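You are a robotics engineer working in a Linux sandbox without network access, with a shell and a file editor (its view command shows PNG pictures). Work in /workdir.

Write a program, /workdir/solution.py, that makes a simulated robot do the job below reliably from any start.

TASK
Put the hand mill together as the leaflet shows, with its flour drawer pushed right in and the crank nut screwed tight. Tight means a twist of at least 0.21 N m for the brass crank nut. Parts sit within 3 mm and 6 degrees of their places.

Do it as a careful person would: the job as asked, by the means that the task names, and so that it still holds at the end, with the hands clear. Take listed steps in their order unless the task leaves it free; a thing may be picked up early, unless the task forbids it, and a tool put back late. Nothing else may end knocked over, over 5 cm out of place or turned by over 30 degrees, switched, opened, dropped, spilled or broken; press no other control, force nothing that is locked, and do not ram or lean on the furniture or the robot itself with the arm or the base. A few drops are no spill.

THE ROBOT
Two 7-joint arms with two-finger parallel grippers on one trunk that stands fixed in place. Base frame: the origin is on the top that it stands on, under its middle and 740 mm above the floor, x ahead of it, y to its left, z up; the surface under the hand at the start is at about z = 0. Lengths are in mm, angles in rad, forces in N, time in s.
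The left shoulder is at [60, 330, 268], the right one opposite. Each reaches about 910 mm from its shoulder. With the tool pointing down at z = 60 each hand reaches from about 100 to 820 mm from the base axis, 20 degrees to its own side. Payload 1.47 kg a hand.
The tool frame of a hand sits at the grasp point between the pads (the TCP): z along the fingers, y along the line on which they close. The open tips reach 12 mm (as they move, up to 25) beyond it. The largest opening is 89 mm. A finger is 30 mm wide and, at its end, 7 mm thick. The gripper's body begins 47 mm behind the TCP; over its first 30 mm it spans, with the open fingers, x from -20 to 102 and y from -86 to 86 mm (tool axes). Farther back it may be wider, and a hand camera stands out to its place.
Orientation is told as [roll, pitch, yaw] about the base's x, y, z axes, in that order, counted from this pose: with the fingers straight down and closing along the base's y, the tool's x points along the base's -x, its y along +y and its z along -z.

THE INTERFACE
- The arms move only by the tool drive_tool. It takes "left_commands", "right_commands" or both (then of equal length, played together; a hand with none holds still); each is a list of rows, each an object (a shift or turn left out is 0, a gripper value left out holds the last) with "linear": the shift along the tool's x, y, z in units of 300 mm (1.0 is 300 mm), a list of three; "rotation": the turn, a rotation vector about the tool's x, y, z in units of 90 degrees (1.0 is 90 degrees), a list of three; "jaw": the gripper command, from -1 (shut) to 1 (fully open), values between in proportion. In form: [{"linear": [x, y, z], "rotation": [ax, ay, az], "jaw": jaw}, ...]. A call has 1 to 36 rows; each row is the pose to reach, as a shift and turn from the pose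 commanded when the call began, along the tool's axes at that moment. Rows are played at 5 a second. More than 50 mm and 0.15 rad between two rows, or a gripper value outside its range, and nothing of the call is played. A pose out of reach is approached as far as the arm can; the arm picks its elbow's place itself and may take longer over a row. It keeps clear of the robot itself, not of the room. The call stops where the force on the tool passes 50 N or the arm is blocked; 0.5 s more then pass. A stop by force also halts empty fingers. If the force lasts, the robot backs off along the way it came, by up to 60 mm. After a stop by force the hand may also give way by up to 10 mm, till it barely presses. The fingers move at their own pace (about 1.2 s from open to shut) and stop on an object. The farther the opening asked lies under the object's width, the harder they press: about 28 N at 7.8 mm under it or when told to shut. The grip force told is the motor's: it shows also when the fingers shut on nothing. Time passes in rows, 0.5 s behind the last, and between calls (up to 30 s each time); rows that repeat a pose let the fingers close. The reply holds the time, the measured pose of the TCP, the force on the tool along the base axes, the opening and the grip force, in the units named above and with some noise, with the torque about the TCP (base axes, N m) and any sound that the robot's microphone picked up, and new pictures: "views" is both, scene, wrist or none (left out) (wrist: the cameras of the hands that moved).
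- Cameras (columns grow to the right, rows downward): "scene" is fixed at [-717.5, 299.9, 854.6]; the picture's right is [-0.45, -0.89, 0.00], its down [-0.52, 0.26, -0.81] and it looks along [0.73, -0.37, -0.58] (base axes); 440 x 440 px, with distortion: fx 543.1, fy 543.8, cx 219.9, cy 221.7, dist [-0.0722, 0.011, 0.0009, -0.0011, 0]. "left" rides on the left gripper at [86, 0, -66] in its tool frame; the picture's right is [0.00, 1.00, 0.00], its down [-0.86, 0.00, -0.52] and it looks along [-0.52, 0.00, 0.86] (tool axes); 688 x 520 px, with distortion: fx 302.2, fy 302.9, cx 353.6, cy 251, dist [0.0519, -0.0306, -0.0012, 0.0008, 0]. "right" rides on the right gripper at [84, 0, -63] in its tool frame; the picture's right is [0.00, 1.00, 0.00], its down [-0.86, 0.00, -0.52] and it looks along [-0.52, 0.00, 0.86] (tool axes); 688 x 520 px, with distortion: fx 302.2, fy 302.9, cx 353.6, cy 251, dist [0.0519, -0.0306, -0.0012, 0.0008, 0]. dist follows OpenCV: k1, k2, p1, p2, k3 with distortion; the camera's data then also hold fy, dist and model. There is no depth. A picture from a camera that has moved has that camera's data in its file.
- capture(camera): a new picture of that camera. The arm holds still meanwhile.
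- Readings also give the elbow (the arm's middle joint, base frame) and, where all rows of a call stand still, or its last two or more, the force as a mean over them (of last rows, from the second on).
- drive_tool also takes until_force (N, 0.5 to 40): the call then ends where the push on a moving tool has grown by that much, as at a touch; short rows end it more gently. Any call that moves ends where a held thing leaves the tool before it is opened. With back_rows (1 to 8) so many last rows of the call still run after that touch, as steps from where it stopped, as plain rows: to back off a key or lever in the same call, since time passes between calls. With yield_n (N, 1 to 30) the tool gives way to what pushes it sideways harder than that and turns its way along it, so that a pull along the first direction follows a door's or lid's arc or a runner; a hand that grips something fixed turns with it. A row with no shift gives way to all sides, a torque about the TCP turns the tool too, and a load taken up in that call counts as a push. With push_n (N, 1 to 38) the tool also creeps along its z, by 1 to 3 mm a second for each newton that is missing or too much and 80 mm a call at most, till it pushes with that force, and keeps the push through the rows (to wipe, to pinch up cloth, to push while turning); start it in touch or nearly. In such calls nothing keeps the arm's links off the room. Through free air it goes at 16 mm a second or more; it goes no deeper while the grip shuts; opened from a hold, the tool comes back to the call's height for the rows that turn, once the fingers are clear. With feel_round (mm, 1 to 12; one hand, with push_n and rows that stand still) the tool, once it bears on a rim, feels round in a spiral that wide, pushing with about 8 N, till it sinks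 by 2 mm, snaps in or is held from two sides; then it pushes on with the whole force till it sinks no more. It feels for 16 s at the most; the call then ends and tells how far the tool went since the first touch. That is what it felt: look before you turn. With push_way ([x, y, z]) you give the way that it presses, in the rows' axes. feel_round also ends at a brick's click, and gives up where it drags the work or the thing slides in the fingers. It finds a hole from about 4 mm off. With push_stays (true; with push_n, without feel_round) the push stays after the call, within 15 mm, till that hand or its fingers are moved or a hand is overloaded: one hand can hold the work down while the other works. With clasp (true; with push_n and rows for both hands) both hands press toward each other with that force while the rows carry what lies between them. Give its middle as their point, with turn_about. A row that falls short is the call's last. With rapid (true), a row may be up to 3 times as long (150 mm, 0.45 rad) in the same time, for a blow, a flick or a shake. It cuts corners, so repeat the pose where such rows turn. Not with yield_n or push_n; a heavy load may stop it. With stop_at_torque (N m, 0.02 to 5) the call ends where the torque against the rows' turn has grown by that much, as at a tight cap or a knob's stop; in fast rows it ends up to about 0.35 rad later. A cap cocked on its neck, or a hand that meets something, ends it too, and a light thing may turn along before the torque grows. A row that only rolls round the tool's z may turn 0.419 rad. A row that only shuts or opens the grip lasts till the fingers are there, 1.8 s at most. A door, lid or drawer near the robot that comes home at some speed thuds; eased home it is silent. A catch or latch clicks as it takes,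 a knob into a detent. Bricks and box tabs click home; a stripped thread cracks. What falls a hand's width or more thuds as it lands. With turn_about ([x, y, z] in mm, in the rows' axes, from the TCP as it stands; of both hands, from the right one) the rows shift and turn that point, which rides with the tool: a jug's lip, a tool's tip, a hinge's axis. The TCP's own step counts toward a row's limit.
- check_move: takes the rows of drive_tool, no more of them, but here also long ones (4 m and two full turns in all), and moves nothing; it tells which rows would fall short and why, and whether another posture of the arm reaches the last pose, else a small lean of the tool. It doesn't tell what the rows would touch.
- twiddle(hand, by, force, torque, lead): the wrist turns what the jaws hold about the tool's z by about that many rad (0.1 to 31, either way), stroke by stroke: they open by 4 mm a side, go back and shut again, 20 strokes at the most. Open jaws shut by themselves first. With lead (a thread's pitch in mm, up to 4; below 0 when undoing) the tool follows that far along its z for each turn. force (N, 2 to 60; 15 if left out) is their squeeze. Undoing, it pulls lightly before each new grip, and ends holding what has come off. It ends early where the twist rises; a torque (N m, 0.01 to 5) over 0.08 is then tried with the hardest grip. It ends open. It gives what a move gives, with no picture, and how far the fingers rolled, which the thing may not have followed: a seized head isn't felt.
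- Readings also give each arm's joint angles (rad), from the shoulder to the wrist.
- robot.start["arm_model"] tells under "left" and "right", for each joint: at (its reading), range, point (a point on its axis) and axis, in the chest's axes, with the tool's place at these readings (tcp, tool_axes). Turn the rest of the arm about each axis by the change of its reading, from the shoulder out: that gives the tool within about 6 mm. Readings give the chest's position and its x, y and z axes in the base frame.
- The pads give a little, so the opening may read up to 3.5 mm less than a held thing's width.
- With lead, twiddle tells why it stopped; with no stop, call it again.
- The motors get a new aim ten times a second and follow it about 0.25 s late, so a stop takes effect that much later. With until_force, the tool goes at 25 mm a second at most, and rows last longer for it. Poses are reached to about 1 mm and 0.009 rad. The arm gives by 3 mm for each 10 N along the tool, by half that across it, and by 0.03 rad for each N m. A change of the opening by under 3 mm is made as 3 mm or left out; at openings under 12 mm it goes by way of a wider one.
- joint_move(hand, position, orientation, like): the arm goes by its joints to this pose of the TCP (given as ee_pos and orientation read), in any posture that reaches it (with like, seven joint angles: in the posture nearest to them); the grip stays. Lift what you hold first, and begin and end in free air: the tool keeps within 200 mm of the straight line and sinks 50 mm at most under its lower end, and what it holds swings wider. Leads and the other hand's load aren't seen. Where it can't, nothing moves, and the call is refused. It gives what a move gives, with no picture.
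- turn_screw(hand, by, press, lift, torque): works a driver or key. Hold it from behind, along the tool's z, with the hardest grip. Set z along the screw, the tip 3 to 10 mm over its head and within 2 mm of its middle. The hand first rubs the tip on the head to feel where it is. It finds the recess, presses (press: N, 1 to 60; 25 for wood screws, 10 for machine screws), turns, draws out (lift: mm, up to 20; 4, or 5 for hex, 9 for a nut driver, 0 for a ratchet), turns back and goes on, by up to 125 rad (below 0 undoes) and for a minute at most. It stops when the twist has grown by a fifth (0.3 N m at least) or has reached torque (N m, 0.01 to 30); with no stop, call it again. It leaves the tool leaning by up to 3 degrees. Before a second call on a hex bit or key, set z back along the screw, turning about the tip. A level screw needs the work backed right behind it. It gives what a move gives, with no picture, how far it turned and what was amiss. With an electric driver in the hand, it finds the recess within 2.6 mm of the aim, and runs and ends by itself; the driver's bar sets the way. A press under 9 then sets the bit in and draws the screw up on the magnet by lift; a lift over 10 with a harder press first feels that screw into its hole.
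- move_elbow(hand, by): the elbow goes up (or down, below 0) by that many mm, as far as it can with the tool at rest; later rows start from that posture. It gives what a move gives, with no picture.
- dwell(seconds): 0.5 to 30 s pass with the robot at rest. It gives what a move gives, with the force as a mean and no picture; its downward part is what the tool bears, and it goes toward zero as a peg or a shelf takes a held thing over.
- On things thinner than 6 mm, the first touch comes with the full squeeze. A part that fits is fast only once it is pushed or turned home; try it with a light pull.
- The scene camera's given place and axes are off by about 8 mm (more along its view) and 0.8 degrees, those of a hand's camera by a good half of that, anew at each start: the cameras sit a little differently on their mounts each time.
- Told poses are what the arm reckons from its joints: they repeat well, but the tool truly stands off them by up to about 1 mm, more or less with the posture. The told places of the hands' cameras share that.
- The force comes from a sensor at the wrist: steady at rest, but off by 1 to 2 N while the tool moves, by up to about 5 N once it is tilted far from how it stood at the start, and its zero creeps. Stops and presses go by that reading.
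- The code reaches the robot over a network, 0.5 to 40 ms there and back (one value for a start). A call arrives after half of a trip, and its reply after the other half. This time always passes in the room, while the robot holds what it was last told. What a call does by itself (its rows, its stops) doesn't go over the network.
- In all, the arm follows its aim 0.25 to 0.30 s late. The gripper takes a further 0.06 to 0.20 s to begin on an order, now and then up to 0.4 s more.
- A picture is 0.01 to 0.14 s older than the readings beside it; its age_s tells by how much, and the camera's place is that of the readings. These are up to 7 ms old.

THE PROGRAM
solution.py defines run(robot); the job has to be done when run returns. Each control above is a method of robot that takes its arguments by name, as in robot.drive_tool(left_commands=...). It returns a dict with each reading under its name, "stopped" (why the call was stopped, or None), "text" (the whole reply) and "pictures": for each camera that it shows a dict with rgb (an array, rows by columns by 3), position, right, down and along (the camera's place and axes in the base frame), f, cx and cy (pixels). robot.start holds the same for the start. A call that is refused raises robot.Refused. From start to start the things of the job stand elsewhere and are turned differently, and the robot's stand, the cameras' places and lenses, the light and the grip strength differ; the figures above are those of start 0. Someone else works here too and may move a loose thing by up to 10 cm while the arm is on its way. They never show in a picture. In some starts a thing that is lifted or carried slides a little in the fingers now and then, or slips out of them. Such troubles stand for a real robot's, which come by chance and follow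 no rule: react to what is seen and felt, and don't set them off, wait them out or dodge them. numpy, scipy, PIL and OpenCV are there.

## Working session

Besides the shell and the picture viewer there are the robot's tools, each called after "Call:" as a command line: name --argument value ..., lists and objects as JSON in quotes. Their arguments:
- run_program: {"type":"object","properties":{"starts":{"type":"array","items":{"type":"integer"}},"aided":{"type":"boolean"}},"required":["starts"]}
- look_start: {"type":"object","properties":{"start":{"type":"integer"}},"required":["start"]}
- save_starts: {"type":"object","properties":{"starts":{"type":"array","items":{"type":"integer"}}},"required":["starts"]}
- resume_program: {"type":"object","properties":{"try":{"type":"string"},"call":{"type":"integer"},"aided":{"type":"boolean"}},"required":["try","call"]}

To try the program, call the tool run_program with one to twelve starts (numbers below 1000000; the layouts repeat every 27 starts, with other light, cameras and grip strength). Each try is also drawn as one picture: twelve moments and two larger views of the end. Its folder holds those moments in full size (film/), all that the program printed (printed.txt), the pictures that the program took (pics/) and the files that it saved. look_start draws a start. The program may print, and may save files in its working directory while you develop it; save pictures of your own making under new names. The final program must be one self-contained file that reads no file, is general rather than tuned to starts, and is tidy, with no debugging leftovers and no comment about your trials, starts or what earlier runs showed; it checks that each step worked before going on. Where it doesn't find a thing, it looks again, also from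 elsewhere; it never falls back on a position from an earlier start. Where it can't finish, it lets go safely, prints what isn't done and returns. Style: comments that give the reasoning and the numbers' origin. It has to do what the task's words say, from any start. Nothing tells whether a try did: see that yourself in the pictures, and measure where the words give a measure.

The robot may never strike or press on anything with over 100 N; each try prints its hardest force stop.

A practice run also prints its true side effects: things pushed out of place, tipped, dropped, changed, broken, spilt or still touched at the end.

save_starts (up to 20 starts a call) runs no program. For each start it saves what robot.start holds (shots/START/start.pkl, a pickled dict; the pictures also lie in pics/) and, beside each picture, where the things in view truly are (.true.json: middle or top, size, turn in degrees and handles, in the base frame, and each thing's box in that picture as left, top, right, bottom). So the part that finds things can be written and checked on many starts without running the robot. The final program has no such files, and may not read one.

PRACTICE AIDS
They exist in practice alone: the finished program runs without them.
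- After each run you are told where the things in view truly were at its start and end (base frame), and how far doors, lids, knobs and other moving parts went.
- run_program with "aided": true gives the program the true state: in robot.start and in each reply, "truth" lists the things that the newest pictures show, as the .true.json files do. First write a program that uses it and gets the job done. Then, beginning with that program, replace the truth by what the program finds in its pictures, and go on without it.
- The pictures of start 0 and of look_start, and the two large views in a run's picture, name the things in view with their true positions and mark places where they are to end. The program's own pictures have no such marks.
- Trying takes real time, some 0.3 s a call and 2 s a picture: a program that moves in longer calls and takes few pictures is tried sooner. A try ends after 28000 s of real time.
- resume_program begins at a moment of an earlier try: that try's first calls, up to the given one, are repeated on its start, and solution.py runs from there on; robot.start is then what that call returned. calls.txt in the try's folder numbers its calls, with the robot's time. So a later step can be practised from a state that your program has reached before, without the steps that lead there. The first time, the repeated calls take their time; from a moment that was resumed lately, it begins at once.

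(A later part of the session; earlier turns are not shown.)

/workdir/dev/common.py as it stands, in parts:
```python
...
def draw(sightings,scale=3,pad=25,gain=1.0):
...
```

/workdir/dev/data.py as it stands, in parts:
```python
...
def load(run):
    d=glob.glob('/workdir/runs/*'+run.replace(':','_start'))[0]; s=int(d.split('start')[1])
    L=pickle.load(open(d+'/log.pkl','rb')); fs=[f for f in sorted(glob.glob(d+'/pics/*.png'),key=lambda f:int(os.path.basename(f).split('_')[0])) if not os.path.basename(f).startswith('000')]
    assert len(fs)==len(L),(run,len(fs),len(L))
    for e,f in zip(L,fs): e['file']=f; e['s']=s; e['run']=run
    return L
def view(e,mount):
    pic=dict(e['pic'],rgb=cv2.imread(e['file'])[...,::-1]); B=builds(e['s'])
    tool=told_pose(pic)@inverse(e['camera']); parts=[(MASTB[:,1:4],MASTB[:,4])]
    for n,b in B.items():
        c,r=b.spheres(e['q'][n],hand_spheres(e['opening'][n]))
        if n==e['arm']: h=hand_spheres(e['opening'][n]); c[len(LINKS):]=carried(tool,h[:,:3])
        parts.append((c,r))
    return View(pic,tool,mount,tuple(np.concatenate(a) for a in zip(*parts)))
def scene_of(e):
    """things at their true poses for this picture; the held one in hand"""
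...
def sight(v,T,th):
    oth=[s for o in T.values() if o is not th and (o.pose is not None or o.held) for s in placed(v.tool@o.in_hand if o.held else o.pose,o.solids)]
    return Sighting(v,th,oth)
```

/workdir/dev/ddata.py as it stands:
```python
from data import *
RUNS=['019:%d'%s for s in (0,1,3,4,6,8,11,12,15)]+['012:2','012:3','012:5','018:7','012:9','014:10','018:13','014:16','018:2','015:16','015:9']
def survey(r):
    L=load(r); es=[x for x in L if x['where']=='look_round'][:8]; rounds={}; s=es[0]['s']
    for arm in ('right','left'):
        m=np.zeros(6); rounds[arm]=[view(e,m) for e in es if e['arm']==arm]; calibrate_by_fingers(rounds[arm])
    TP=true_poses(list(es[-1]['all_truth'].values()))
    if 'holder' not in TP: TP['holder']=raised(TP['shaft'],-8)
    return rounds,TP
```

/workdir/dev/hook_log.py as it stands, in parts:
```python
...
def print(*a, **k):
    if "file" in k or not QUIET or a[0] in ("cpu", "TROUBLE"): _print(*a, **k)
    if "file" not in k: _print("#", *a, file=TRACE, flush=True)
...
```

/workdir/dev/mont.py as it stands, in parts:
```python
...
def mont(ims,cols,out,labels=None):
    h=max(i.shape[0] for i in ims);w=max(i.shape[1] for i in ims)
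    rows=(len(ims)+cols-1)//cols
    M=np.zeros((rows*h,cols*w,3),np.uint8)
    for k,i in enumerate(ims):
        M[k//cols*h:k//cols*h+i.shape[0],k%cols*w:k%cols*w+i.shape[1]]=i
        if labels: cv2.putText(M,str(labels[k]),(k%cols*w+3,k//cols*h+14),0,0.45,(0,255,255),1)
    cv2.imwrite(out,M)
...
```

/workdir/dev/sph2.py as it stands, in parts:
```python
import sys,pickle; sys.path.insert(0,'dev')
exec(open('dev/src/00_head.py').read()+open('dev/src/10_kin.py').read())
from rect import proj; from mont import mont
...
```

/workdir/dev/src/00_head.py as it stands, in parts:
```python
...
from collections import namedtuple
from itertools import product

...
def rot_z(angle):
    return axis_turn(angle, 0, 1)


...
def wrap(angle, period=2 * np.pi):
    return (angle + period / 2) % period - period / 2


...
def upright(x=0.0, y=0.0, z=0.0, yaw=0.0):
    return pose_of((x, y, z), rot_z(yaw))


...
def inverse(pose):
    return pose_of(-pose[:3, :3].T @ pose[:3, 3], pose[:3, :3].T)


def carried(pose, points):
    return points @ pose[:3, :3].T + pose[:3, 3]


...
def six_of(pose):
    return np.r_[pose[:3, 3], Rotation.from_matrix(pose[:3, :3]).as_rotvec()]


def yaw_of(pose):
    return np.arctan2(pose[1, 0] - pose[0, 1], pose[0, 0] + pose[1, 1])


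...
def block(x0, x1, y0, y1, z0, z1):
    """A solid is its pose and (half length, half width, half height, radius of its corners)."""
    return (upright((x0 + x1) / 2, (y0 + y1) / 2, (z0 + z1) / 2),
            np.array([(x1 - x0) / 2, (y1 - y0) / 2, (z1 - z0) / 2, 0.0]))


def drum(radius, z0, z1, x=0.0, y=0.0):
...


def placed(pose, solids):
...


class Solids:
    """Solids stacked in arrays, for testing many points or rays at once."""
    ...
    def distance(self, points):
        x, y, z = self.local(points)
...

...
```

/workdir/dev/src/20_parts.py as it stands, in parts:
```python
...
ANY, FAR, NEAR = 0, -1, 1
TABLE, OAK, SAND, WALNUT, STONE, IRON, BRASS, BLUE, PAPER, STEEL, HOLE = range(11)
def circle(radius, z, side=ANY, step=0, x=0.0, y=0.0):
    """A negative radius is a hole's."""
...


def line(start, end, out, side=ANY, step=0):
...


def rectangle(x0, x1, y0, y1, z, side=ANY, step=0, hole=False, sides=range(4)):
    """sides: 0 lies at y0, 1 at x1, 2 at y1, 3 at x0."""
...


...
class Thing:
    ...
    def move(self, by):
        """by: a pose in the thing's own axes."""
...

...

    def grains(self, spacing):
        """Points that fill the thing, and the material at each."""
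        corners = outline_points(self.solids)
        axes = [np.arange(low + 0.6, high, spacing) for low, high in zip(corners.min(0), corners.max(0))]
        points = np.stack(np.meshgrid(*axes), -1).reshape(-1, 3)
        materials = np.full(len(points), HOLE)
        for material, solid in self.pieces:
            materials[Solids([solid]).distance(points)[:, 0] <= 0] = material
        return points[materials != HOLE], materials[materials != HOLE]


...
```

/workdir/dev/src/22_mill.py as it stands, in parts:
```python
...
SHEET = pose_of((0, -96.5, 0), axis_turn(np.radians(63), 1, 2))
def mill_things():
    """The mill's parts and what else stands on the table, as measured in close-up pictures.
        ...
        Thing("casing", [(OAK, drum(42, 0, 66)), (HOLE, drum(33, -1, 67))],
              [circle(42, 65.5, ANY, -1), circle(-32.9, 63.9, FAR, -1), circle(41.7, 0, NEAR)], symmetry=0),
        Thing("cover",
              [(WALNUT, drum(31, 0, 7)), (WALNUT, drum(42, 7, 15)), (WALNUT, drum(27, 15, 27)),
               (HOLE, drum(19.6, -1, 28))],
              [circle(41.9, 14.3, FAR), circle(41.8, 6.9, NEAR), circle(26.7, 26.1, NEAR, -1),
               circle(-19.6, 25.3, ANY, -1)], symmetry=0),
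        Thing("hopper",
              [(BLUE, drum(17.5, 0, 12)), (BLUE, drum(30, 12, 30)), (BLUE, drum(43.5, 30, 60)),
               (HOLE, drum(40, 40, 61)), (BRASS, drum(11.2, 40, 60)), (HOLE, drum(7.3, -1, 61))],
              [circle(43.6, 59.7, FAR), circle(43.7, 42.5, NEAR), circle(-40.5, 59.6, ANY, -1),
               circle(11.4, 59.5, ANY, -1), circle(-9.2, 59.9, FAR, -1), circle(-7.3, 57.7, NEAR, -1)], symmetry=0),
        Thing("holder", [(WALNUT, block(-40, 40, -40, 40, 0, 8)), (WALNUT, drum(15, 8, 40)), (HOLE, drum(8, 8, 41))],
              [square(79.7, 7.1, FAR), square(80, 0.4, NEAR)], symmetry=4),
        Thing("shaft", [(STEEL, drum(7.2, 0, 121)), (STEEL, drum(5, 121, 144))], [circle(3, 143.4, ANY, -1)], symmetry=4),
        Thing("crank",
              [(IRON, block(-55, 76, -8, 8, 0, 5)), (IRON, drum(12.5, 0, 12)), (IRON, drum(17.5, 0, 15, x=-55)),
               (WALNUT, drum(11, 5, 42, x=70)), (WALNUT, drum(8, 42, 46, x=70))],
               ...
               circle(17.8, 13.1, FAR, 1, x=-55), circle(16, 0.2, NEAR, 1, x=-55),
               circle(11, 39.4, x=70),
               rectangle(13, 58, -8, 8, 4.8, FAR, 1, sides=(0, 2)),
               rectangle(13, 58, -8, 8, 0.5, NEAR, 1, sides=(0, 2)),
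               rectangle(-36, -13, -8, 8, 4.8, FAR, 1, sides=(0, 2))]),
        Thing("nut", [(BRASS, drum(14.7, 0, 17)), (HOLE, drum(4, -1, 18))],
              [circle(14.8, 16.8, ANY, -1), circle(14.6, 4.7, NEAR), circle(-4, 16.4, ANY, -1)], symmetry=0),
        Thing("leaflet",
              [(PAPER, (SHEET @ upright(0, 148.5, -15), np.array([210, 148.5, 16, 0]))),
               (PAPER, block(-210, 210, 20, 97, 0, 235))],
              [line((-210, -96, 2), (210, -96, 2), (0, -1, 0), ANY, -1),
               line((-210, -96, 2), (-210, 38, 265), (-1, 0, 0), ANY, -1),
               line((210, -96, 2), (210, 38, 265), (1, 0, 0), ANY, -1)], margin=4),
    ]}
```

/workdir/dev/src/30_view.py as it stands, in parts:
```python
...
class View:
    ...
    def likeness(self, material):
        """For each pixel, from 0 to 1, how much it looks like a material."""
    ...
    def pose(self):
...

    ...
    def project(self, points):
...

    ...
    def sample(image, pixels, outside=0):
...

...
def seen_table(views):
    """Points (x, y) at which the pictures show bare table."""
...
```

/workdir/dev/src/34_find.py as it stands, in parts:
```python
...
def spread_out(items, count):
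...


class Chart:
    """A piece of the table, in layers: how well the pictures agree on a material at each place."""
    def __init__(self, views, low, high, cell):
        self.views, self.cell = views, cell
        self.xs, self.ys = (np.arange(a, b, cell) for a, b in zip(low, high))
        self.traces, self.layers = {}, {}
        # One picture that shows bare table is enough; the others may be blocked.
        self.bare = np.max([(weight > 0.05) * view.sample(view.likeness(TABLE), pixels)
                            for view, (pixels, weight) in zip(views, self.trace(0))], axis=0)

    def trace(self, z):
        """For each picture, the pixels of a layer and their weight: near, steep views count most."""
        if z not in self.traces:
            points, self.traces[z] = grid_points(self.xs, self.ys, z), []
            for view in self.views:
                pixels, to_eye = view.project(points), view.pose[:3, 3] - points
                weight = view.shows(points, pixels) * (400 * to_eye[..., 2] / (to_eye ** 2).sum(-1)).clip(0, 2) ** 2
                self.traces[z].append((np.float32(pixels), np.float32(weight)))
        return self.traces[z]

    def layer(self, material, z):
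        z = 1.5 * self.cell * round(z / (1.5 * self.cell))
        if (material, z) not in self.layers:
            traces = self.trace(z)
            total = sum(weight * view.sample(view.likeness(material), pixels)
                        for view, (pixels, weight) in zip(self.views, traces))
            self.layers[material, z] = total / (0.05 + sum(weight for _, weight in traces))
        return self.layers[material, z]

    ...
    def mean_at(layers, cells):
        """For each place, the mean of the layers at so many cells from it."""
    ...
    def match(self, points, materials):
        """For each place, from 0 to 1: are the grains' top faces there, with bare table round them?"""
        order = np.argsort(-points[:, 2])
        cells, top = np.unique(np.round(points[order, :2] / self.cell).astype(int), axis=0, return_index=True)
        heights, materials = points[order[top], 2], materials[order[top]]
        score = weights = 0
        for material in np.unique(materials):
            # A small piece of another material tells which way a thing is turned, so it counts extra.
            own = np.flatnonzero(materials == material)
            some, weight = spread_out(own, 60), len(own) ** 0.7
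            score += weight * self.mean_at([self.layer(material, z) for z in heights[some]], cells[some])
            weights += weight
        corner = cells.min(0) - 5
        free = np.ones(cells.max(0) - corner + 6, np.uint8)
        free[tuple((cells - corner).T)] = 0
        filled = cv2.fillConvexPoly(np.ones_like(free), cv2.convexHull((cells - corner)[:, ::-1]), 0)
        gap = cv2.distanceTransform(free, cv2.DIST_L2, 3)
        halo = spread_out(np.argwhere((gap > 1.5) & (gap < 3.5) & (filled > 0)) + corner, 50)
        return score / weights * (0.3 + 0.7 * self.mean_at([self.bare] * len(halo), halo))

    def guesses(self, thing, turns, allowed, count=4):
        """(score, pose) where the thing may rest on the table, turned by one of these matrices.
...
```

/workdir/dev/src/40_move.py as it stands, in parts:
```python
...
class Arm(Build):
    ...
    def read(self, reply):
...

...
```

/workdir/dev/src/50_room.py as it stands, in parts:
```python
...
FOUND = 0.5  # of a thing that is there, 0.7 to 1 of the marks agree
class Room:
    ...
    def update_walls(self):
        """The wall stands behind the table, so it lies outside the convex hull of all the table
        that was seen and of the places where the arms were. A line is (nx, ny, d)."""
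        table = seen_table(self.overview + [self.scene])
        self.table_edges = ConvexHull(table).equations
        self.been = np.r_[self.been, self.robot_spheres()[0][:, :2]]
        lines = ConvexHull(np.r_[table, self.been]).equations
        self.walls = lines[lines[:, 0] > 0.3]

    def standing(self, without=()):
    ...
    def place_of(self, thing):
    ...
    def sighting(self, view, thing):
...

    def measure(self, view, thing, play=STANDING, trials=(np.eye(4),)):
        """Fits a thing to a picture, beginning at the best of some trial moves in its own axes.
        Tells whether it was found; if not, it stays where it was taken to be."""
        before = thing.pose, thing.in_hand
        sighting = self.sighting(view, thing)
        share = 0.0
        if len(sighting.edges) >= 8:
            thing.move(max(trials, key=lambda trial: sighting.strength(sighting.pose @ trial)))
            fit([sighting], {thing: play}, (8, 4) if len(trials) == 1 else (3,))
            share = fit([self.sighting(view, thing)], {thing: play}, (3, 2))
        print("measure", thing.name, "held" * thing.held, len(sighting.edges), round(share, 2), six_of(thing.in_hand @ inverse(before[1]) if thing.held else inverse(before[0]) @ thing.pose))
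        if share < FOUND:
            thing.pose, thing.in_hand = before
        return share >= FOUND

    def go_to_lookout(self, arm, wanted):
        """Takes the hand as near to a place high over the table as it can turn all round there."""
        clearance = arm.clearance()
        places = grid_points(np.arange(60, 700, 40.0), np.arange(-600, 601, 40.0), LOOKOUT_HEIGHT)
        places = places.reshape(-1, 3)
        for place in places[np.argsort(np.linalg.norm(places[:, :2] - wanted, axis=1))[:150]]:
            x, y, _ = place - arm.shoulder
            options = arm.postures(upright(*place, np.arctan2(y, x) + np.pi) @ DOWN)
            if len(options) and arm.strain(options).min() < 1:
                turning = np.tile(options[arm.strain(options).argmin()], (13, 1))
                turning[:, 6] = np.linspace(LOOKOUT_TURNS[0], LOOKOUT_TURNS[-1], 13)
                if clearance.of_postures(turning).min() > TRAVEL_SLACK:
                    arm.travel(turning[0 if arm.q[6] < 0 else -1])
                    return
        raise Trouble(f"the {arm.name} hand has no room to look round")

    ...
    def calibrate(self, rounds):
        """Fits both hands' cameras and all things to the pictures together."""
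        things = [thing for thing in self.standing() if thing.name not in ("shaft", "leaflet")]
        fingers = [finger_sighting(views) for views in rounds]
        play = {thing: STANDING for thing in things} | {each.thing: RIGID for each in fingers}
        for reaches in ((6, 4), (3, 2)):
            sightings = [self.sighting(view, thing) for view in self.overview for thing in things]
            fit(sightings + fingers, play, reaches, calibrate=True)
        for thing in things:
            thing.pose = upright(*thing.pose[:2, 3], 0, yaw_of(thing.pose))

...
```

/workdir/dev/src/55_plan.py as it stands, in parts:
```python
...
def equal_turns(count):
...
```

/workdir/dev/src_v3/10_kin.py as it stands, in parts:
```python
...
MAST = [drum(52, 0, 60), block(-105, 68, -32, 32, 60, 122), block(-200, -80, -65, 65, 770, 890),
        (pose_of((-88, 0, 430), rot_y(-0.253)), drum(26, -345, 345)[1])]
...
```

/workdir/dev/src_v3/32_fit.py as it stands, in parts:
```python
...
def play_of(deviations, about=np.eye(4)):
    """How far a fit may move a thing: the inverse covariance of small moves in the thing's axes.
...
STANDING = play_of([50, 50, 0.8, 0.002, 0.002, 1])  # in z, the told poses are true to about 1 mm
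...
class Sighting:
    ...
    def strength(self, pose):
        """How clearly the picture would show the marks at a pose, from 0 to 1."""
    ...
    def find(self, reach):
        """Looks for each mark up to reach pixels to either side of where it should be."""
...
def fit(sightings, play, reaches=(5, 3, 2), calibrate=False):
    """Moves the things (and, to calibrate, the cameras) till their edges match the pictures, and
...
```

```bash
cd /workdir/dev; python3 - <<'E'
s=open('src/34_find.py').read()
a=s.index('        # One picture that shows bare'); b=s.index('    def trace')
s=s[:a]+'\n'+s[b:]
a=s.index('            traces = self.trace(z)'); b=s.index('        return self.layers[material, z]')
s=s[:a]+'''            pixels, weights = zip(*self.trace(z))
            shown = np.array([view.sample(view.likeness(material), own) for view, own in zip(self.views, pixels)])
            # A place through which one picture sees the table is empty; the others may be blocked.
            self.layers[material, z] = ((shown * (np.array(weights) > 0.03)).max(0) if material == TABLE
                                        else (shown * weights).sum(0) / (0.05 + sum(weights)))
'''+s[b:]
s=s.replace('''        return score / weights * (0.3 + 0.7 * self.mean_at([self.bare] * len(halo), halo))
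''','''        bare = self.mean_at([self.layer(TABLE, 0)] * len(halo), halo)
        some = spread_out(points, 80)
        empty = self.mean_at([self.layer(TABLE, z) for z in some[:, 2]], np.round(some[:, :2] / self.cell).astype(int))
        return (0.1 + score / weights) * (0.2 + bare) * (1 - empty) ** 3
''')
open('src/34_find.py','w').write(s)
E
python3 t_f.py
```

```text
019:0 base 71/48 draw 60/44 bed  94/26 runn 85/25 casi 96/33 cove 77/50 hopp 43/34 hold 74/59 cran 80/28 nut 80/11 leaf 45/42 10 s
019:1 base 68/43 draw 54/40 bed  98/24 runn 76/26 casi 76/34 cove 73/70 hopp 45/17 hold 79/44 cran 44/24 nut 56/13 leaf 51/45 10 s
019:3 base 66/41 draw 66/38 bed  72/38 runn 91/22 casi 85/31 cove 81/64 hopp 35/16 hold 75/46 cran 70/33 nut 62/12 leaf 37/36 10 s
019:4 base 76/47 draw 51/37 bed  58/27 runn 67/28 casi 81/26 cove 75/41 hopp 26/32!!20,0 hold 53/40 cran 64/44 nut 77/12 leaf 0/41!!10,-20 10 s
019:6 base 75/48 draw 72/46 bed  49/30 runn 66/22 casi 79/26 cove 82/44 hopp 42/28 hold 63/54 cran 75/49 nut 72/14 leaf 37/34 9 s
019:8 base 58/39 draw 62/41 bed  67/29 runn 58/28 casi 84/36 cove 78/51 hopp 38/27 hold 55/32 cran 53/25 nut 67/14 leaf? 10 s
019:11 base 79/45 draw 60/46 bed  77/25 runn 77/26 casi 84/43 cove 85/49 hopp 30/30!!32,0 hold 62/44 cran 65/34 nut 65/11 leaf 49/43 10 s
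019:12 base 78/44 draw 63/38 bed  104/28 runn 78/26 casi 98/38 cove 79/50 hopp 42/18 hold 67/48 cran 66/31 nut 82/13 leaf 45/40 10 s
019:15 base 66/43 draw 64/37 bed  79/21 runn 70/25 casi 59/23 cove 80/44 hopp 36/31 hold 59/41 cran 58/31 nut 76/15 leaf 0/38!!15,-23 10 s
012:2 base 66/45 draw 73/43 bed  80/32 runn 91/23 casi 83/29 cove 86/53 hopp 44/27 hold 74/51 cran 55/17 nut 56/15 leaf 0/32!!16,-21 10 s
012:3 base 67/40 draw 66/38 bed  71/37 runn 90/22 casi 83/30 cove 82/63 hopp 37/16 hold 76/45 cran 69/33 nut 62/12 leaf 38/37 10 s
012:5 base 50/35 draw 50/34 bed  55/25 runn 78/26 casi 67/28 cove 74/43 hopp 39/28 hold 64/43 cran 50/19 nut 56/14 leaf 0/37!!23,-24 10 s
018:7 base 89/57 draw 61/42 bed  83/28 runn 91/26 casi 101/28 cove 76/69 hopp 37/18 hold 66/43 cran 67/57 nut 57/14 leaf 0/44!!34,-19 9 s
012:9 base 82/55 draw 63/47 bed  71/31 runn 81/28 casi 90/34 cove 80/55 hopp 37/25 hold 59/33 cran 48/54!!353,98 nut 43/13 leaf 36/41!!64,-22 9 s
014:10 base 68/44 draw 60/41 bed  51/27 runn 95/27 casi 89/37 cove 78/65 hopp 38/25 hold 72/40 cran 66/24 nut 51/15 leaf 0/40!!12,-17 10 s
018:13 base 74/49 draw 55/35 bed  87/29 runn 87/22 casi 87/25 cove 86/48 hopp 42/23 hold 57/49 cran 49/45 nut 59/18 leaf 0/32!!377,16 10 s
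014:16 base 66/43 draw 64/41 bed  94/29 runn 79/28 casi 81/32 cove 66/59 hopp 43/14 hold 76/56 cran 54/21 nut 70/14 leaf 46/45 8 s
018:2 base 66/45 draw 71/43 bed  80/32 runn 91/22 casi 82/29 cove 86/53 hopp 44/28 hold 74/50 cran 56/17 nut 59/16 leaf 0/33!!16,-21 10 s
015:16 base 66/42 draw 64/41 bed  94/28 runn 78/28 casi 79/32 cove 65/58 hopp 42/15 hold 77/54 cran 50/20 nut 70/14 leaf 47/44 9 s
015:9 base 81/56 draw 64/46 bed  77/30 runn 83/27 casi 95/33 cove 80/53 hopp 37/30 hold 59/34 cran 48/51!!355,98 nut 44/13 leaf 0/41!!68,-22 11 s
```

```bash
cd /workdir/dev; cat > t_a.py <<'E'
from ddata import *
ims=[]
def crop(e,v,P,size=420,pad=14,pts=None):
    px=v.project(P); px=px[px[:,0]>-500]
    c=(px.min(0)+px.max(0))/2; h=(px.max(0)-px.min(0)).max()/2+pad; k=size/2/h
    M=np.array([[k,0,size/2-c[0]*k],[0,k,size/2-c[1]*k]])
    im=cv2.warpAffine(np.clip(v.rgb[...,::-1]*1.2,0,255).astype(np.uint8),M,(size,size),flags=cv2.INTER_CUBIC)
    if pts is not None:
        for q in v.project(pts)@M[:,:2].T+M[:,2]: cv2.circle(im,tuple(q.round().astype(int)),1,(255,0,255),-1)
    return im
for r in ['011:16','015:16']:
    L=load(r); e=L[-1]; print(e['where'],[t for t in e['all_truth'].values() if t['tilt']>3]); ims.append(cv2.resize(cv2.imread(e['file']),(556,420)))
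T=mill_things(); opts=[]
for r in ['018:2','012:9','012:5','014:10']:
    for e in load(r):
        S=scene_of(e); h=S['hopper']
        if h.pose is None or h.pose[2,3]>5: continue
        v=view(e,e['mount']); d=v.pose[:3,3]-h.pose[:3,3]; s=sight(v,S,h)
        if e['where']!='look_round' and len(s.edges)>70: opts.append((d[2]/np.linalg.norm(d)+np.linalg.norm(d)/2000,e,h.pose))
opts.sort(key=first)
for _,e,p in opts[:4]:
    v=view(e,e['mount']); P=carried(p,np.concatenate([circle(r,z)[:,:3] for r,z in((17.5,0),(17.5,14),(27,14),(43.6,42.5),(43.6,60))])); ims.append(crop(e,v,P,pts=P))
for r,k,i in [('019:6','left',0),('019:6','left',3),('019:4','left',0)]:
    rounds,TP=survey(r); v=rounds[k][i]
    c=np.array([(x,y,z) for x in(-210,210) for y,z in((-96.5,0),(38,265),(97,0))],float)
    P=carried(TP['leaflet'],np.concatenate([np.linspace(c[a],c[b],30) for a,b in((0,1),(1,2),(2,0),(3,4),(4,5),(5,3),(0,3),(1,4),(2,5))]))
    ims.append(crop(None,v,carried(TP['leaflet'],c[[0,2]]),pad=110,pts=P))
mont(ims,3,'v.png')
E
python3 t_a.py
```

```text
pick []
run [{'name': 'stone casing', 'centre': [342.0, -49.0, 42.0], 'size': [83.0, 83.0, 66.0], 'yaw': -61.0, 'tilt': 90, 'foot_top_z': [-11.0, 95.0]}]
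```

View /workdir/dev/v.png

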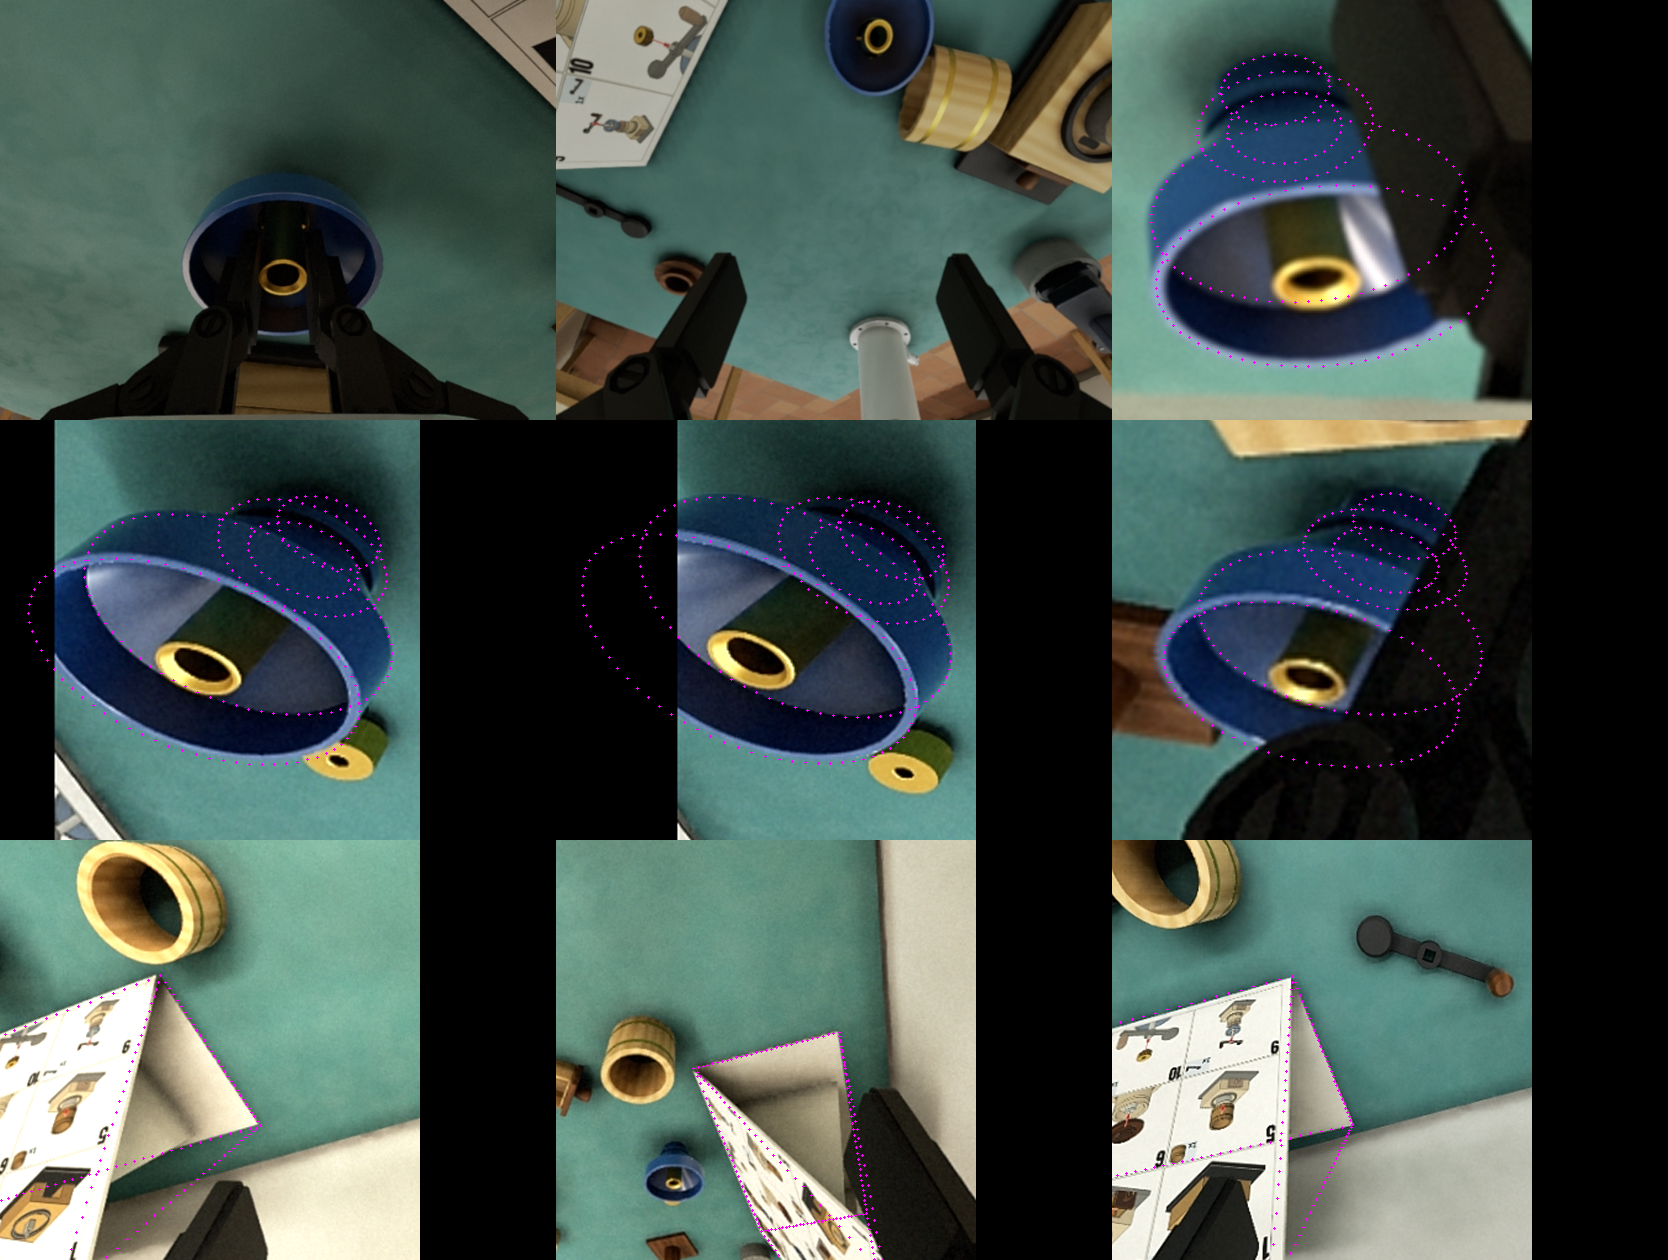

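```bash
cd /workdir/dev; python3 - <<'E'
def sub(f,a,b):
    s=open('src/'+f).read(); assert s.count(a)==1,(f,a,s.count(a)); open('src/'+f,'w').write(s.replace(a,b))
f='22_mill.py'
sub(f,'''[(BLUE, drum(17.5, 0, 12)), (BLUE, drum(30, 12, 30)), (BLUE, drum(43.5, 30, 60)),
               (HOLE, drum(40, 40, 61)), (BRASS, drum(11.2, 40, 60)), (HOLE, drum(7.3, -1, 61))],''','''[(BLUE, drum(18, 0, 14)), (BLUE, drum(26, 14, 24)), (BLUE, drum(35, 24, 35)),
               (BLUE, drum(43.5, 35, 60)), (HOLE, drum(40, 42, 61)),
               (BRASS, drum(11.2, 42, 60)), (HOLE, drum(7.3, -1, 61))],''')
sub(f,'''[(PAPER, (SHEET @ upright(0, 148.5, -15), np.array([210, 148.5, 16, 0]))),
               (PAPER, block(-210, 210, 20, 97, 0, 235))],
              [line((-210, -96, 2), (210, -96, 2), (0, -1, 0), ANY, -1),''','''[(PAPER, *placed(SHEET, [block(-210, 210, 0, 297, -8, 1)])),
               (PAPER, block(-210, 210, -96, 97, 0, 2)), (PAPER, block(-135, 135, 25, 85, 0, 220))],
              [rectangle(-210, 210, -96, 97, 2, ANY, -1, sides=(0, 1, 3)),''')
s=open('src/50_room.py').read()
a=s.index('    def measure(self'); b=s.index('    def go_to_lookout')
s=s[:a]+'''    def sightings(self, views, thing):
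        """The thing in the four nearest pictures that show enough of it."""
        views = sorted(views, key=lambda view: np.linalg.norm(view.pose[:3, 3] - self.place_of(thing)))
        sightings = (self.sighting(view, thing) for view in views)
        return list(islice((each for each in sightings if len(each.edges) >= 8), 4))

    def measure(self, views, thing, play=STANDING, trials=(np.eye(4),), reaches=(8, 4)):
        """Fits a thing to pictures, beginning at the best of some trial moves in its own axes.
        Tells the share of its marks that agree; if too few do, 0, and the thing stays where it was."""
        before = thing.pose, thing.in_hand
        sightings = self.sightings(views, thing)
        thing.move(max(trials, key=lambda trial: sum(each.strength(each.pose @ trial) for each in sightings)))
        fit(sightings, {thing: play}, reaches)
        share = fit(self.sightings(views, thing), {thing: play}, (3, 2))
        print("measure", thing.name, "held" * thing.held, sum(len(s.edges) for s in sightings), round(share, 2), six_of(thing.in_hand @ inverse(before[1]) if thing.held else inverse(before[0]) @ thing.pose))
        if share < FOUND:
            thing.pose, thing.in_hand = before
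        return share * (share >= FOUND)

    def is_free(self, places):
        """Whether places lie on the table and beside all that is known to stand there."""
        feet = [drum(60, 0, 100, *arm.shoulder[:2]) for arm in self.arms]
        solids = MAST + feet + [solid for thing in self.standing() for solid in placed(thing.pose, thing.solids)]
        on_table = (places[..., :2] @ self.table_edges[:, :2].T + self.table_edges[:, 2]).max(-1) < 20
        return on_table & (Solids([each for each in solids if each[0][2, 3] - each[1][2] < 10]).distance(places + [0, 0, 1]).min(-1) > 4)

    def locate(self, thing, chart):
        """Tries the chart's guesses against the thing's edges and keeps the best."""
        steps = {"base": 48, "drawer": 24, "crank": 48, "holder": 8, "leaflet": 48}.get(thing.name, 1)
        turns = rot_z(np.arange(steps) * 2 * np.pi / steps / max(thing.symmetry, 1))
        trials = equal_turns(48)[:12] if thing.symmetry and steps == 1 else [np.eye(4)]
        thing.pose, options = None, [(0, None)]
        for score, pose in chart.guesses(thing, turns, self.is_free):
            thing.pose = upright(*pose[:2, 3], 0, yaw_of(pose))
            if thing.name == "leaflet":
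                fit(self.sightings(chart.views, thing), {thing: STANDING}, (25, 15))
            elif len(trials) > 1:
                fit(self.sightings(chart.views, thing), {thing: play_of([5, 5, 1, 0.002, 0.002, 0.002])}, (8, 4))
            share = self.measure(chart.views, thing, STANDING, trials)
            options.append((score * share * (score > 0.15), thing.pose, score, share))
        self.options = options
        thing.pose = max(options, key=first)[1]

'''+s[b:]
open('src/50_room.py','w').write(s)
sub('00_head.py','import product','import islice, product')
E
cat > t_f.py <<'E'
from ddata import *
_print=print
def print(*a,**k):
    if a[0]!='measure': _print(*a,**k)
import common; common.print=print
class R(Room):
    def __init__(s): s.arms=[]
def err(th,p,q):
    d=inverse(q)@p; c=np.array([0,0,th.height/2]); e=np.linalg.norm(carried(p,c)-carried(q,c)); y=wrap(yaw_of(d),2*np.pi/th.symmetry) if th.symmetry else 0
    return e,np.degrees(y)
if __name__=='__main__':
  for r in sys.argv[1:] or RUNS[:17]:
    rounds,TP=survey(r); vs=sum(rounds.values(),[]); room=R(); T=room.things=mill_things(); t=time.time()
    tab=seen_table(vs); room.table_edges=ConvexHull(tab).equations; lo,hi=tab.min(0),tab.max(0)
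    ch={c:Chart(vs,lo,hi,c) for c in (4,12)}; out=[]
    for n in ('leaflet','base','casing','hopper','holder','cover','drawer','runner stone','bed stone','crank','nut'):
        th=T[n]; room.locate(th,ch[12 if n=='leaflet' else 4]); g=room.options[1:]
        if n not in TP: out.append(n[:4]+'?'+str(max(o[3] for o in g))[:4]); continue
        E=[err(th,o[1],TP[n]) for o in g]; ok=[e<(20 if n=='leaflet' else 8) and abs(y)<8 for e,y in E]
        best=max([o for o,k in zip(g,ok) if k],key=first,default=(0,0,0,0)); bad=max([o for o,k in zip(g,ok) if not k],key=first,default=(0,0,0,0))
        out.append(f'{n[:4]} {best[2]*100:.0f}x{best[3]*100:.0f}'+(f'/{bad[2]*100:.0f}x{bad[3]*100:.0f}' if bad[0] else '')+('' if best[0]>bad[0] else '!!'+(str(np.round(err(th,th.pose,TP[n]))) if th.pose is not None else '')))
    print(r,*out,round(time.time()-t),'s',flush=True)
E
python3 t_f.py
```

```text
019:0 leaf 53x88 base 71x99/45x71 casi 96x86 hopp 26x62 hold 74x97 cove 77x0!! draw 60x89/29x54 runn 85x94/19x67 bed  94x98 cran 80x88 nut 80x97 11 s
019:1 leaf 47x83 base 68x71/43x54 casi 76x75 hopp 52x0!! hold 79x85 cove 73x69 draw 54x73 runn 76x61/26x57 bed  98x59 cran 44x69 nut 56x85 11 s
019:3 leaf 42x75 base 66x75/38x55 casi 85x97 hopp 42x0!! hold 75x81 cove 81x61 draw 66x73 runn 91x82 bed  72x65 cran 70x91 nut 62x66 10 s
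019:4 leaf 44x71 base 76x91/42x60 casi 81x60 hopp 0x0!! hold 53x80 cove 75x89 draw 51x95/34x57 runn 67x65 bed  58x74 cran 64x68 nut 77x96 11 s
019:6 leaf 38x60 base 75x79 casi 79x69 hopp 23x60 hold 63x66 cove 82x80 draw 72x91 runn 66x71 bed  49x82 cran 75x71 nut 72x61 11 s
019:8 leaf?0.0 base 58x82/38x60 casi 84x69 hopp 46x0!! hold 55x64 cove 78x53 draw 62x89/41x51 runn 0x0/58x67!![  3. -43.] bed  0x0/67x66!![ 6. 30.] cran 53x74 nut 67x65 11 s
019:11 leaf 53x0!! base 79x77 casi 84x0!! hopp 33x70 hold 62x76 cove 85x0!! draw 60x56 runn 0x0/77x94!![10. -5.] bed  0x0/77x91!![8. 2.] cran 65x96 nut 65x62 10 s
019:12 leaf 50x79 base 78x88/41x68 casi 98x80 hopp 48x0!! hold 67x79 cove 79x51 draw 63x87 runn 78x76/23x65 bed  104x99 cran 66x88 nut 82x94 10 s
019:15 leaf 40x0!! base 66x87/36x61 casi 59x83 hopp 0x0!! hold 59x93 cove 80x82 draw 64x94/37x63 runn 70x86 bed  79x91 cran 58x77 nut 76x94 11 s
012:2 leaf 32x60 base 66x86/44x62 casi 83x60 hopp 49x57 hold 74x94 cove 86x64 draw 73x84/43x59 runn 91x68/22x56 bed  80x73 cran 55x68 nut 56x75 10 s
012:3 leaf 43x0!! base 67x78/37x59 casi 83x97 hopp 41x0!! hold 76x85 cove 82x63 draw 66x79 runn 0x0/90x86!![7. 9.] bed  71x66 cran 69x74 nut 62x69 10 s
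012:5 leaf 0x0!! base 50x0!! casi 67x94 hopp 40x0!! hold 64x75 cove 74x0!! draw 50x0!! runn 0x0!! bed  55x56 cran 50x86 nut 56x0!! 11 s
018:7 leaf 46x0!! base 89x78/50x52 casi 101x87 hopp 42x67 hold 66x83 cove 76x76 draw 61x66/33x54 runn 91x94/22x57 bed  83x83 cran 67x95 nut 57x95 11 s
012:9 leaf 42x81 base 82x60 casi 90x95 hopp 44x59 hold 59x83 cove 80x0!! draw 63x0!! runn 81x65/19x54 bed  71x75 cran 48x95 nut 43x90 10 s
014:10 leaf 41x0!! base 0x0/68x58!![8. 0.] casi 89x68/37x100 hopp 0x0!! hold 72x86 cove 78x56 draw 60x55 runn 0x0!! bed  0x0/51x75!![ 7. -9.] cran 66x90 nut 51x0!! 10 s
018:13 leaf 35x70 base 74x79 casi 87x73 hopp 51x0!! hold 57x88 cove 86x0!! draw 55x79 runn 0x0/87x87!![ 6. 11.] bed  87x82 cran 49x67 nut 59x69 11 s
014:16 leaf 48x94 base 66x90/42x67 casi 81x0!! hopp 48x54 hold 76x81 cove 66x67 draw 64x81 runn 0x0/79x87!![  5. -36.] bed  94x99 cran 54x65 nut 70x84 9 s
```

```bash
cd /workdir/dev; python3 - <<'E'
s=open('src/50_room.py').read()
a=s.index('    def locate(self'); b=s.index('    def go_to_lookout')
s=s[:a]+'''    def chart(self, views, cell):
        return Chart(views, self.table.min(0), self.table.max(0), cell)

    def guesses(self, thing, chart):
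        """The squares in the stones are too small to tell by colour."""
        steps = 1 if thing.name.endswith("stone") or not thing.symmetry else 48 // thing.symmetry
        thing.pose = None
        found = chart.guesses(thing, rot_z(np.arange(steps) * np.pi / 24), self.is_free)
        return [(score, upright(*pose[:2, 3], 0, yaw_of(pose))) for score, pose in found if score > 0.15]

    def locate(self, thing, chart):
        """Tries the guesses from a thing's colours against its edges, and keeps the best."""
        options = [(0, None)]
        for score, thing.pose in self.guesses(thing, chart):
            reaches = (25, 15, 8) if thing.name == "leaflet" else (8, 4)
            fit(self.sightings(chart.views, thing), {thing: STANDING}, reaches)
            share = self.measure(chart.views, thing, trials=thing.turn_trials(), reaches=(3,))
            options.append((score * share, thing.pose, score, share))
        self.options = options
        thing.pose = max(options, key=first)[1]

'''+s[b:]
s=s.replace('''        table = seen_table(self.overview + [self.scene])
        self.table_edges = ConvexHull(table).equations''','''        self.table = seen_table(self.overview + [self.scene])
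        self.table_edges = ConvexHull(self.table).equations''').replace("np.r_[table, self.been]","np.r_[self.table, self.been]")
s=s.replace("for reaches in ((6, 4), (3, 2)):","for reaches in ((10, 7), (5, 4), (3, 2)):")
open('src/50_room.py','w').write(s)
s=open('src/20_parts.py').read()
s=s.replace('''    def grains(self''','''    def turn_trials(self):
        """A stone's outline does not tell how its square is turned, so all turns are tried."""
        return [upright(yaw=yaw) for yaw in np.radians(np.arange(-45, 45, 3) if self.name.endswith("stone") else [0])]

    def grains(self''')
open('src/20_parts.py','w').write(s)
s=open('t_f.py').read()
s=s.replace('''    tab=seen_table(vs); room.table_edges=ConvexHull(tab).equations; lo,hi=tab.min(0),tab.max(0)
    ch={c:Chart(vs,lo,hi,c) for c in (4,12)}; out=[]
''','''    room.table=tab=seen_table(vs); room.table_edges=ConvexHull(tab).equations; lo,hi=tab.min(0),tab.max(0); room.overview=vs
    ch=room.chart(vs,5)
    for n in ('base','casing','drawer','cover','runner stone','bed stone','crank','nut'):
        T[n].pose=max(room.guesses(T[n],ch),key=first,default=(0,None))[1]
    room.calibrate(rounds.values())
    for th in T.values(): th.pose=None
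    ch={c:Chart(vs,lo,hi,c) for c in (4,12)}; out=[]
''')
open('t_f.py','w').write(s)
E
python3 t_f.py
```

```text
019:0 leaf 52x84 base 71x99/43x73 casi 100x99 hopp 25x84 hold 76x96 cove 82x82 draw 62x96/32x57 runn 84x94/20x67 bed  90x99 cran 79x89 nut 81x97 15 s
019:1 leaf 47x86 base 71x94/44x70 casi 70x98 hopp 53x88 hold 85x87 cove 76x91 draw 69x100/38x58 runn 0x0/77x81!![ 1. 10.] bed  103x98 cran 56x97/20x52 nut 67x90 15 s
019:3 leaf 42x60 base 68x97/39x67 casi 87x99 hopp 43x90 hold 78x97 cove 88x87 draw 76x97 runn 92x97/22x66 bed  82x100 cran 67x94/23x52 nut 70x93 16 s
019:4 leaf 45x91 base 82x96/41x63 casi 86x98 hopp 38x60 hold 58x100 cove 80x0!! draw 59x97/34x61 runn 0x0/73x94!![0. 8.] bed  69x100 cran 83x95 nut 89x98 14 s
019:6 leaf 37x61 base 77x98/47x59 casi 86x99 hopp 46x86 hold 68x100 cove 86x93 draw 78x100/41x54 runn 68x90 bed  55x97 cran 74x94 nut 74x99 15 s
019:8 leaf?0.66 base 59x85/38x55 casi 84x99 hopp 47x72 hold 62x94 cove 86x56 draw 67x89/40x53 runn 0x0/60x88!![  3. -34.] bed  82x91 cran 64x95 nut 85x88 15 s
019:11 leaf 50x0!! base 80x97/44x67 casi 80x97 hopp 0x0!! hold 69x99 cove 88x79 draw 68x97 runn 77x94/22x64 bed  88x100 cran 75x96 nut 80x97 15 s
019:12 leaf 51x76 base 80x98/41x72 casi 98x98 hopp 49x91 hold 69x100 cove 85x82 draw 65x100/34x51 runn 0x0/80x95!![ 2. 19.] bed  0x0/109x91!![  1. -13.] cran 73x89 nut 98x95 15 s
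019:15 leaf 40x0!! base 66x95/37x61 casi 60x96 hopp 24x76 hold 49x90 cove 80x90 draw 69x92/38x54 runn 70x91 bed  78x99 cran 66x92 nut 85x95 16 s
012:2 leaf 32x67 base 66x96/42x69 casi 86x98 hopp 50x0!! hold 81x100 cove 88x85 draw 75x89 runn 91x90/21x63 bed  88x95 cran 67x92 nut 64x94 15 s
012:3 leaf 41x0!! base 65x98/39x57 casi 87x97 hopp 44x90 hold 79x99 cove 87x90 draw 75x97/42x52 runn 0x0/92x96!![1. 9.] bed  78x99 cran 65x94/24x50 nut 69x93 16 s
012:5 leaf 38x77 base 55x100/36x73 casi 72x98 hopp 42x86 hold 61x100 cove 80x88 draw 68x95/37x54 runn 0x0/84x96!![ 2. 19.] bed  71x100 cran 56x94 nut 66x98 16 s
018:7 leaf 45x73 base 91x98/50x70 casi 96x98 hopp 40x90 hold 73x97 cove 78x60 draw 67x96/36x62 runn 95x98/22x68 bed  97x99 cran 74x95 nut 82x99 16 s
012:9 leaf 43x74 base 84x97/42x62 casi 93x97 hopp 42x0!! hold 60x100 cove 81x93 draw 70x98/38x64 runn 0x0/84x91!![  2. -11.] bed  79x99 cran 60x97 nut 50x95 16 s
014:10 leaf 0x0!! base 70x89/44x63 casi 89x98 hopp 0x0!! hold 79x94 cove 85x83 draw 69x100/36x67 runn 0x0/95x94!![  2. -21.] bed  52x100 cran 75x95 nut 77x95 15 s
018:13 leaf 36x74 base 75x96/38x63 casi 87x99 hopp 49x0!! hold 52x98 cove 89x79 draw 61x96/31x50 runn 0x0/89x92!![ 1. 29.] bed  100x100 cran 61x92 nut 74x93 16 s
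014:16 leaf 48x100 base 68x100/43x69 casi 83x92 hopp 49x90 hold 75x95 cove 72x92 draw 68x99 runn 0x0/82x92!![  1. -44.] bed  98x99 cran 62x88 nut 71x95 13 s
```

```bash
cd /workdir/dev; cat > t_a.py <<'E'
from t_f import *
def prep(r):
    rounds,TP=survey(r); vs=sum(rounds.values(),[]); room=R(); T=room.things=mill_things()
    room.table=tab=seen_table(vs); room.table_edges=ConvexHull(tab).equations; room.overview=vs
    for n,p in TP.items(): T[n].pose=p
    room.calibrate(rounds.values()); return room,T,TP,vs
if __name__=='__main__':
  ims=[]
  for r,n in [('014:10','leaflet'),('019:11','leaflet'),('019:15','leaflet'),('019:11','hopper'),('014:10','hopper'),('019:4','cover')]:
    room,T,TP,vs=prep(r); th=T[n]; ch=room.chart(vs,12 if n=='leaflet' else 4)
    g=room.guesses(th,ch); print(r,n,[(round(float(s),2),np.round(err(th,p,TP[n])).tolist()) for s,p in g])
    th.pose=TP[n]; sh=room.measure(vs,th); print('  from truth',sh,err(th,th.pose,TP[n]))
    ss=room.sightings(vs,th)
    for s in ss[:3]:
        s.find(3); im=draw([s],330,20)
        if n=='hopper': 
            s.view.rgb=np.dstack([s.view.likeness(BLUE)*255]*3); im=np.r_[im[::2,::2],draw([s],330,20)[::2,::2]]
        ims.append(im)
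    ims+=[np.zeros((1,1,3),np.uint8)]*(3-len(ss))
  mont(ims,6,'v.png')
E
python3 t_a.py; cp t_a.py t_prep.py
```

```text
014:10 leaflet [(0.39, [482.0, 36.0]), (0.39, [765.0, 126.0]), (0.38, [88.0, 6.0]), (0.38, [31.0, 6.0])]
  from truth 0.7224770642201835 (np.float64(2.2478041785502576), np.float64(-0.12361779898896792))
019:11 leaflet [(0.5, [25.0, -0.0]), (0.48, [69.0, -0.0]), (0.43, [135.0, -0.0]), (0.39, [414.0, 30.0])]
  from truth 0.7637231503579952 (np.float64(2.118426623280298), np.float64(-0.16973138474212718))
019:15 leaflet [(0.42, [79.0, -0.0]), (0.4, [27.0, -0.0]), (0.36, [434.0, 30.0]), (0.35, [173.0, -45.0])]
  from truth 0.729106628242075 (np.float64(2.1570464823199993), np.float64(-0.06247990845422791))
019:11 hopper [(0.33, [5.0, 0.0]), (0.32, [22.0, 0.0]), (0.16, [20.0, 0.0])]
  from truth 0.0 (np.float64(0.0), np.float64(0.0))
014:10 hopper [(0.43, [10.0, 0.0]), (0.22, [16.0, 0.0]), (0.2, [34.0, 0.0]), (0.16, [24.0, 0.0])]
  from truth 0.5200642054574639 (np.float64(1.980998065453234), np.float64(0.0))
019:4 cover [(0.8, [2.0, 0.0]), (0.31, [523.0, 0.0]), (0.27, [479.0, 0.0]), (0.27, [472.0, 0.0])]
  from truth 0.7090301003344481 (np.float64(0.9877829243635384), np.float64(0.0))
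```

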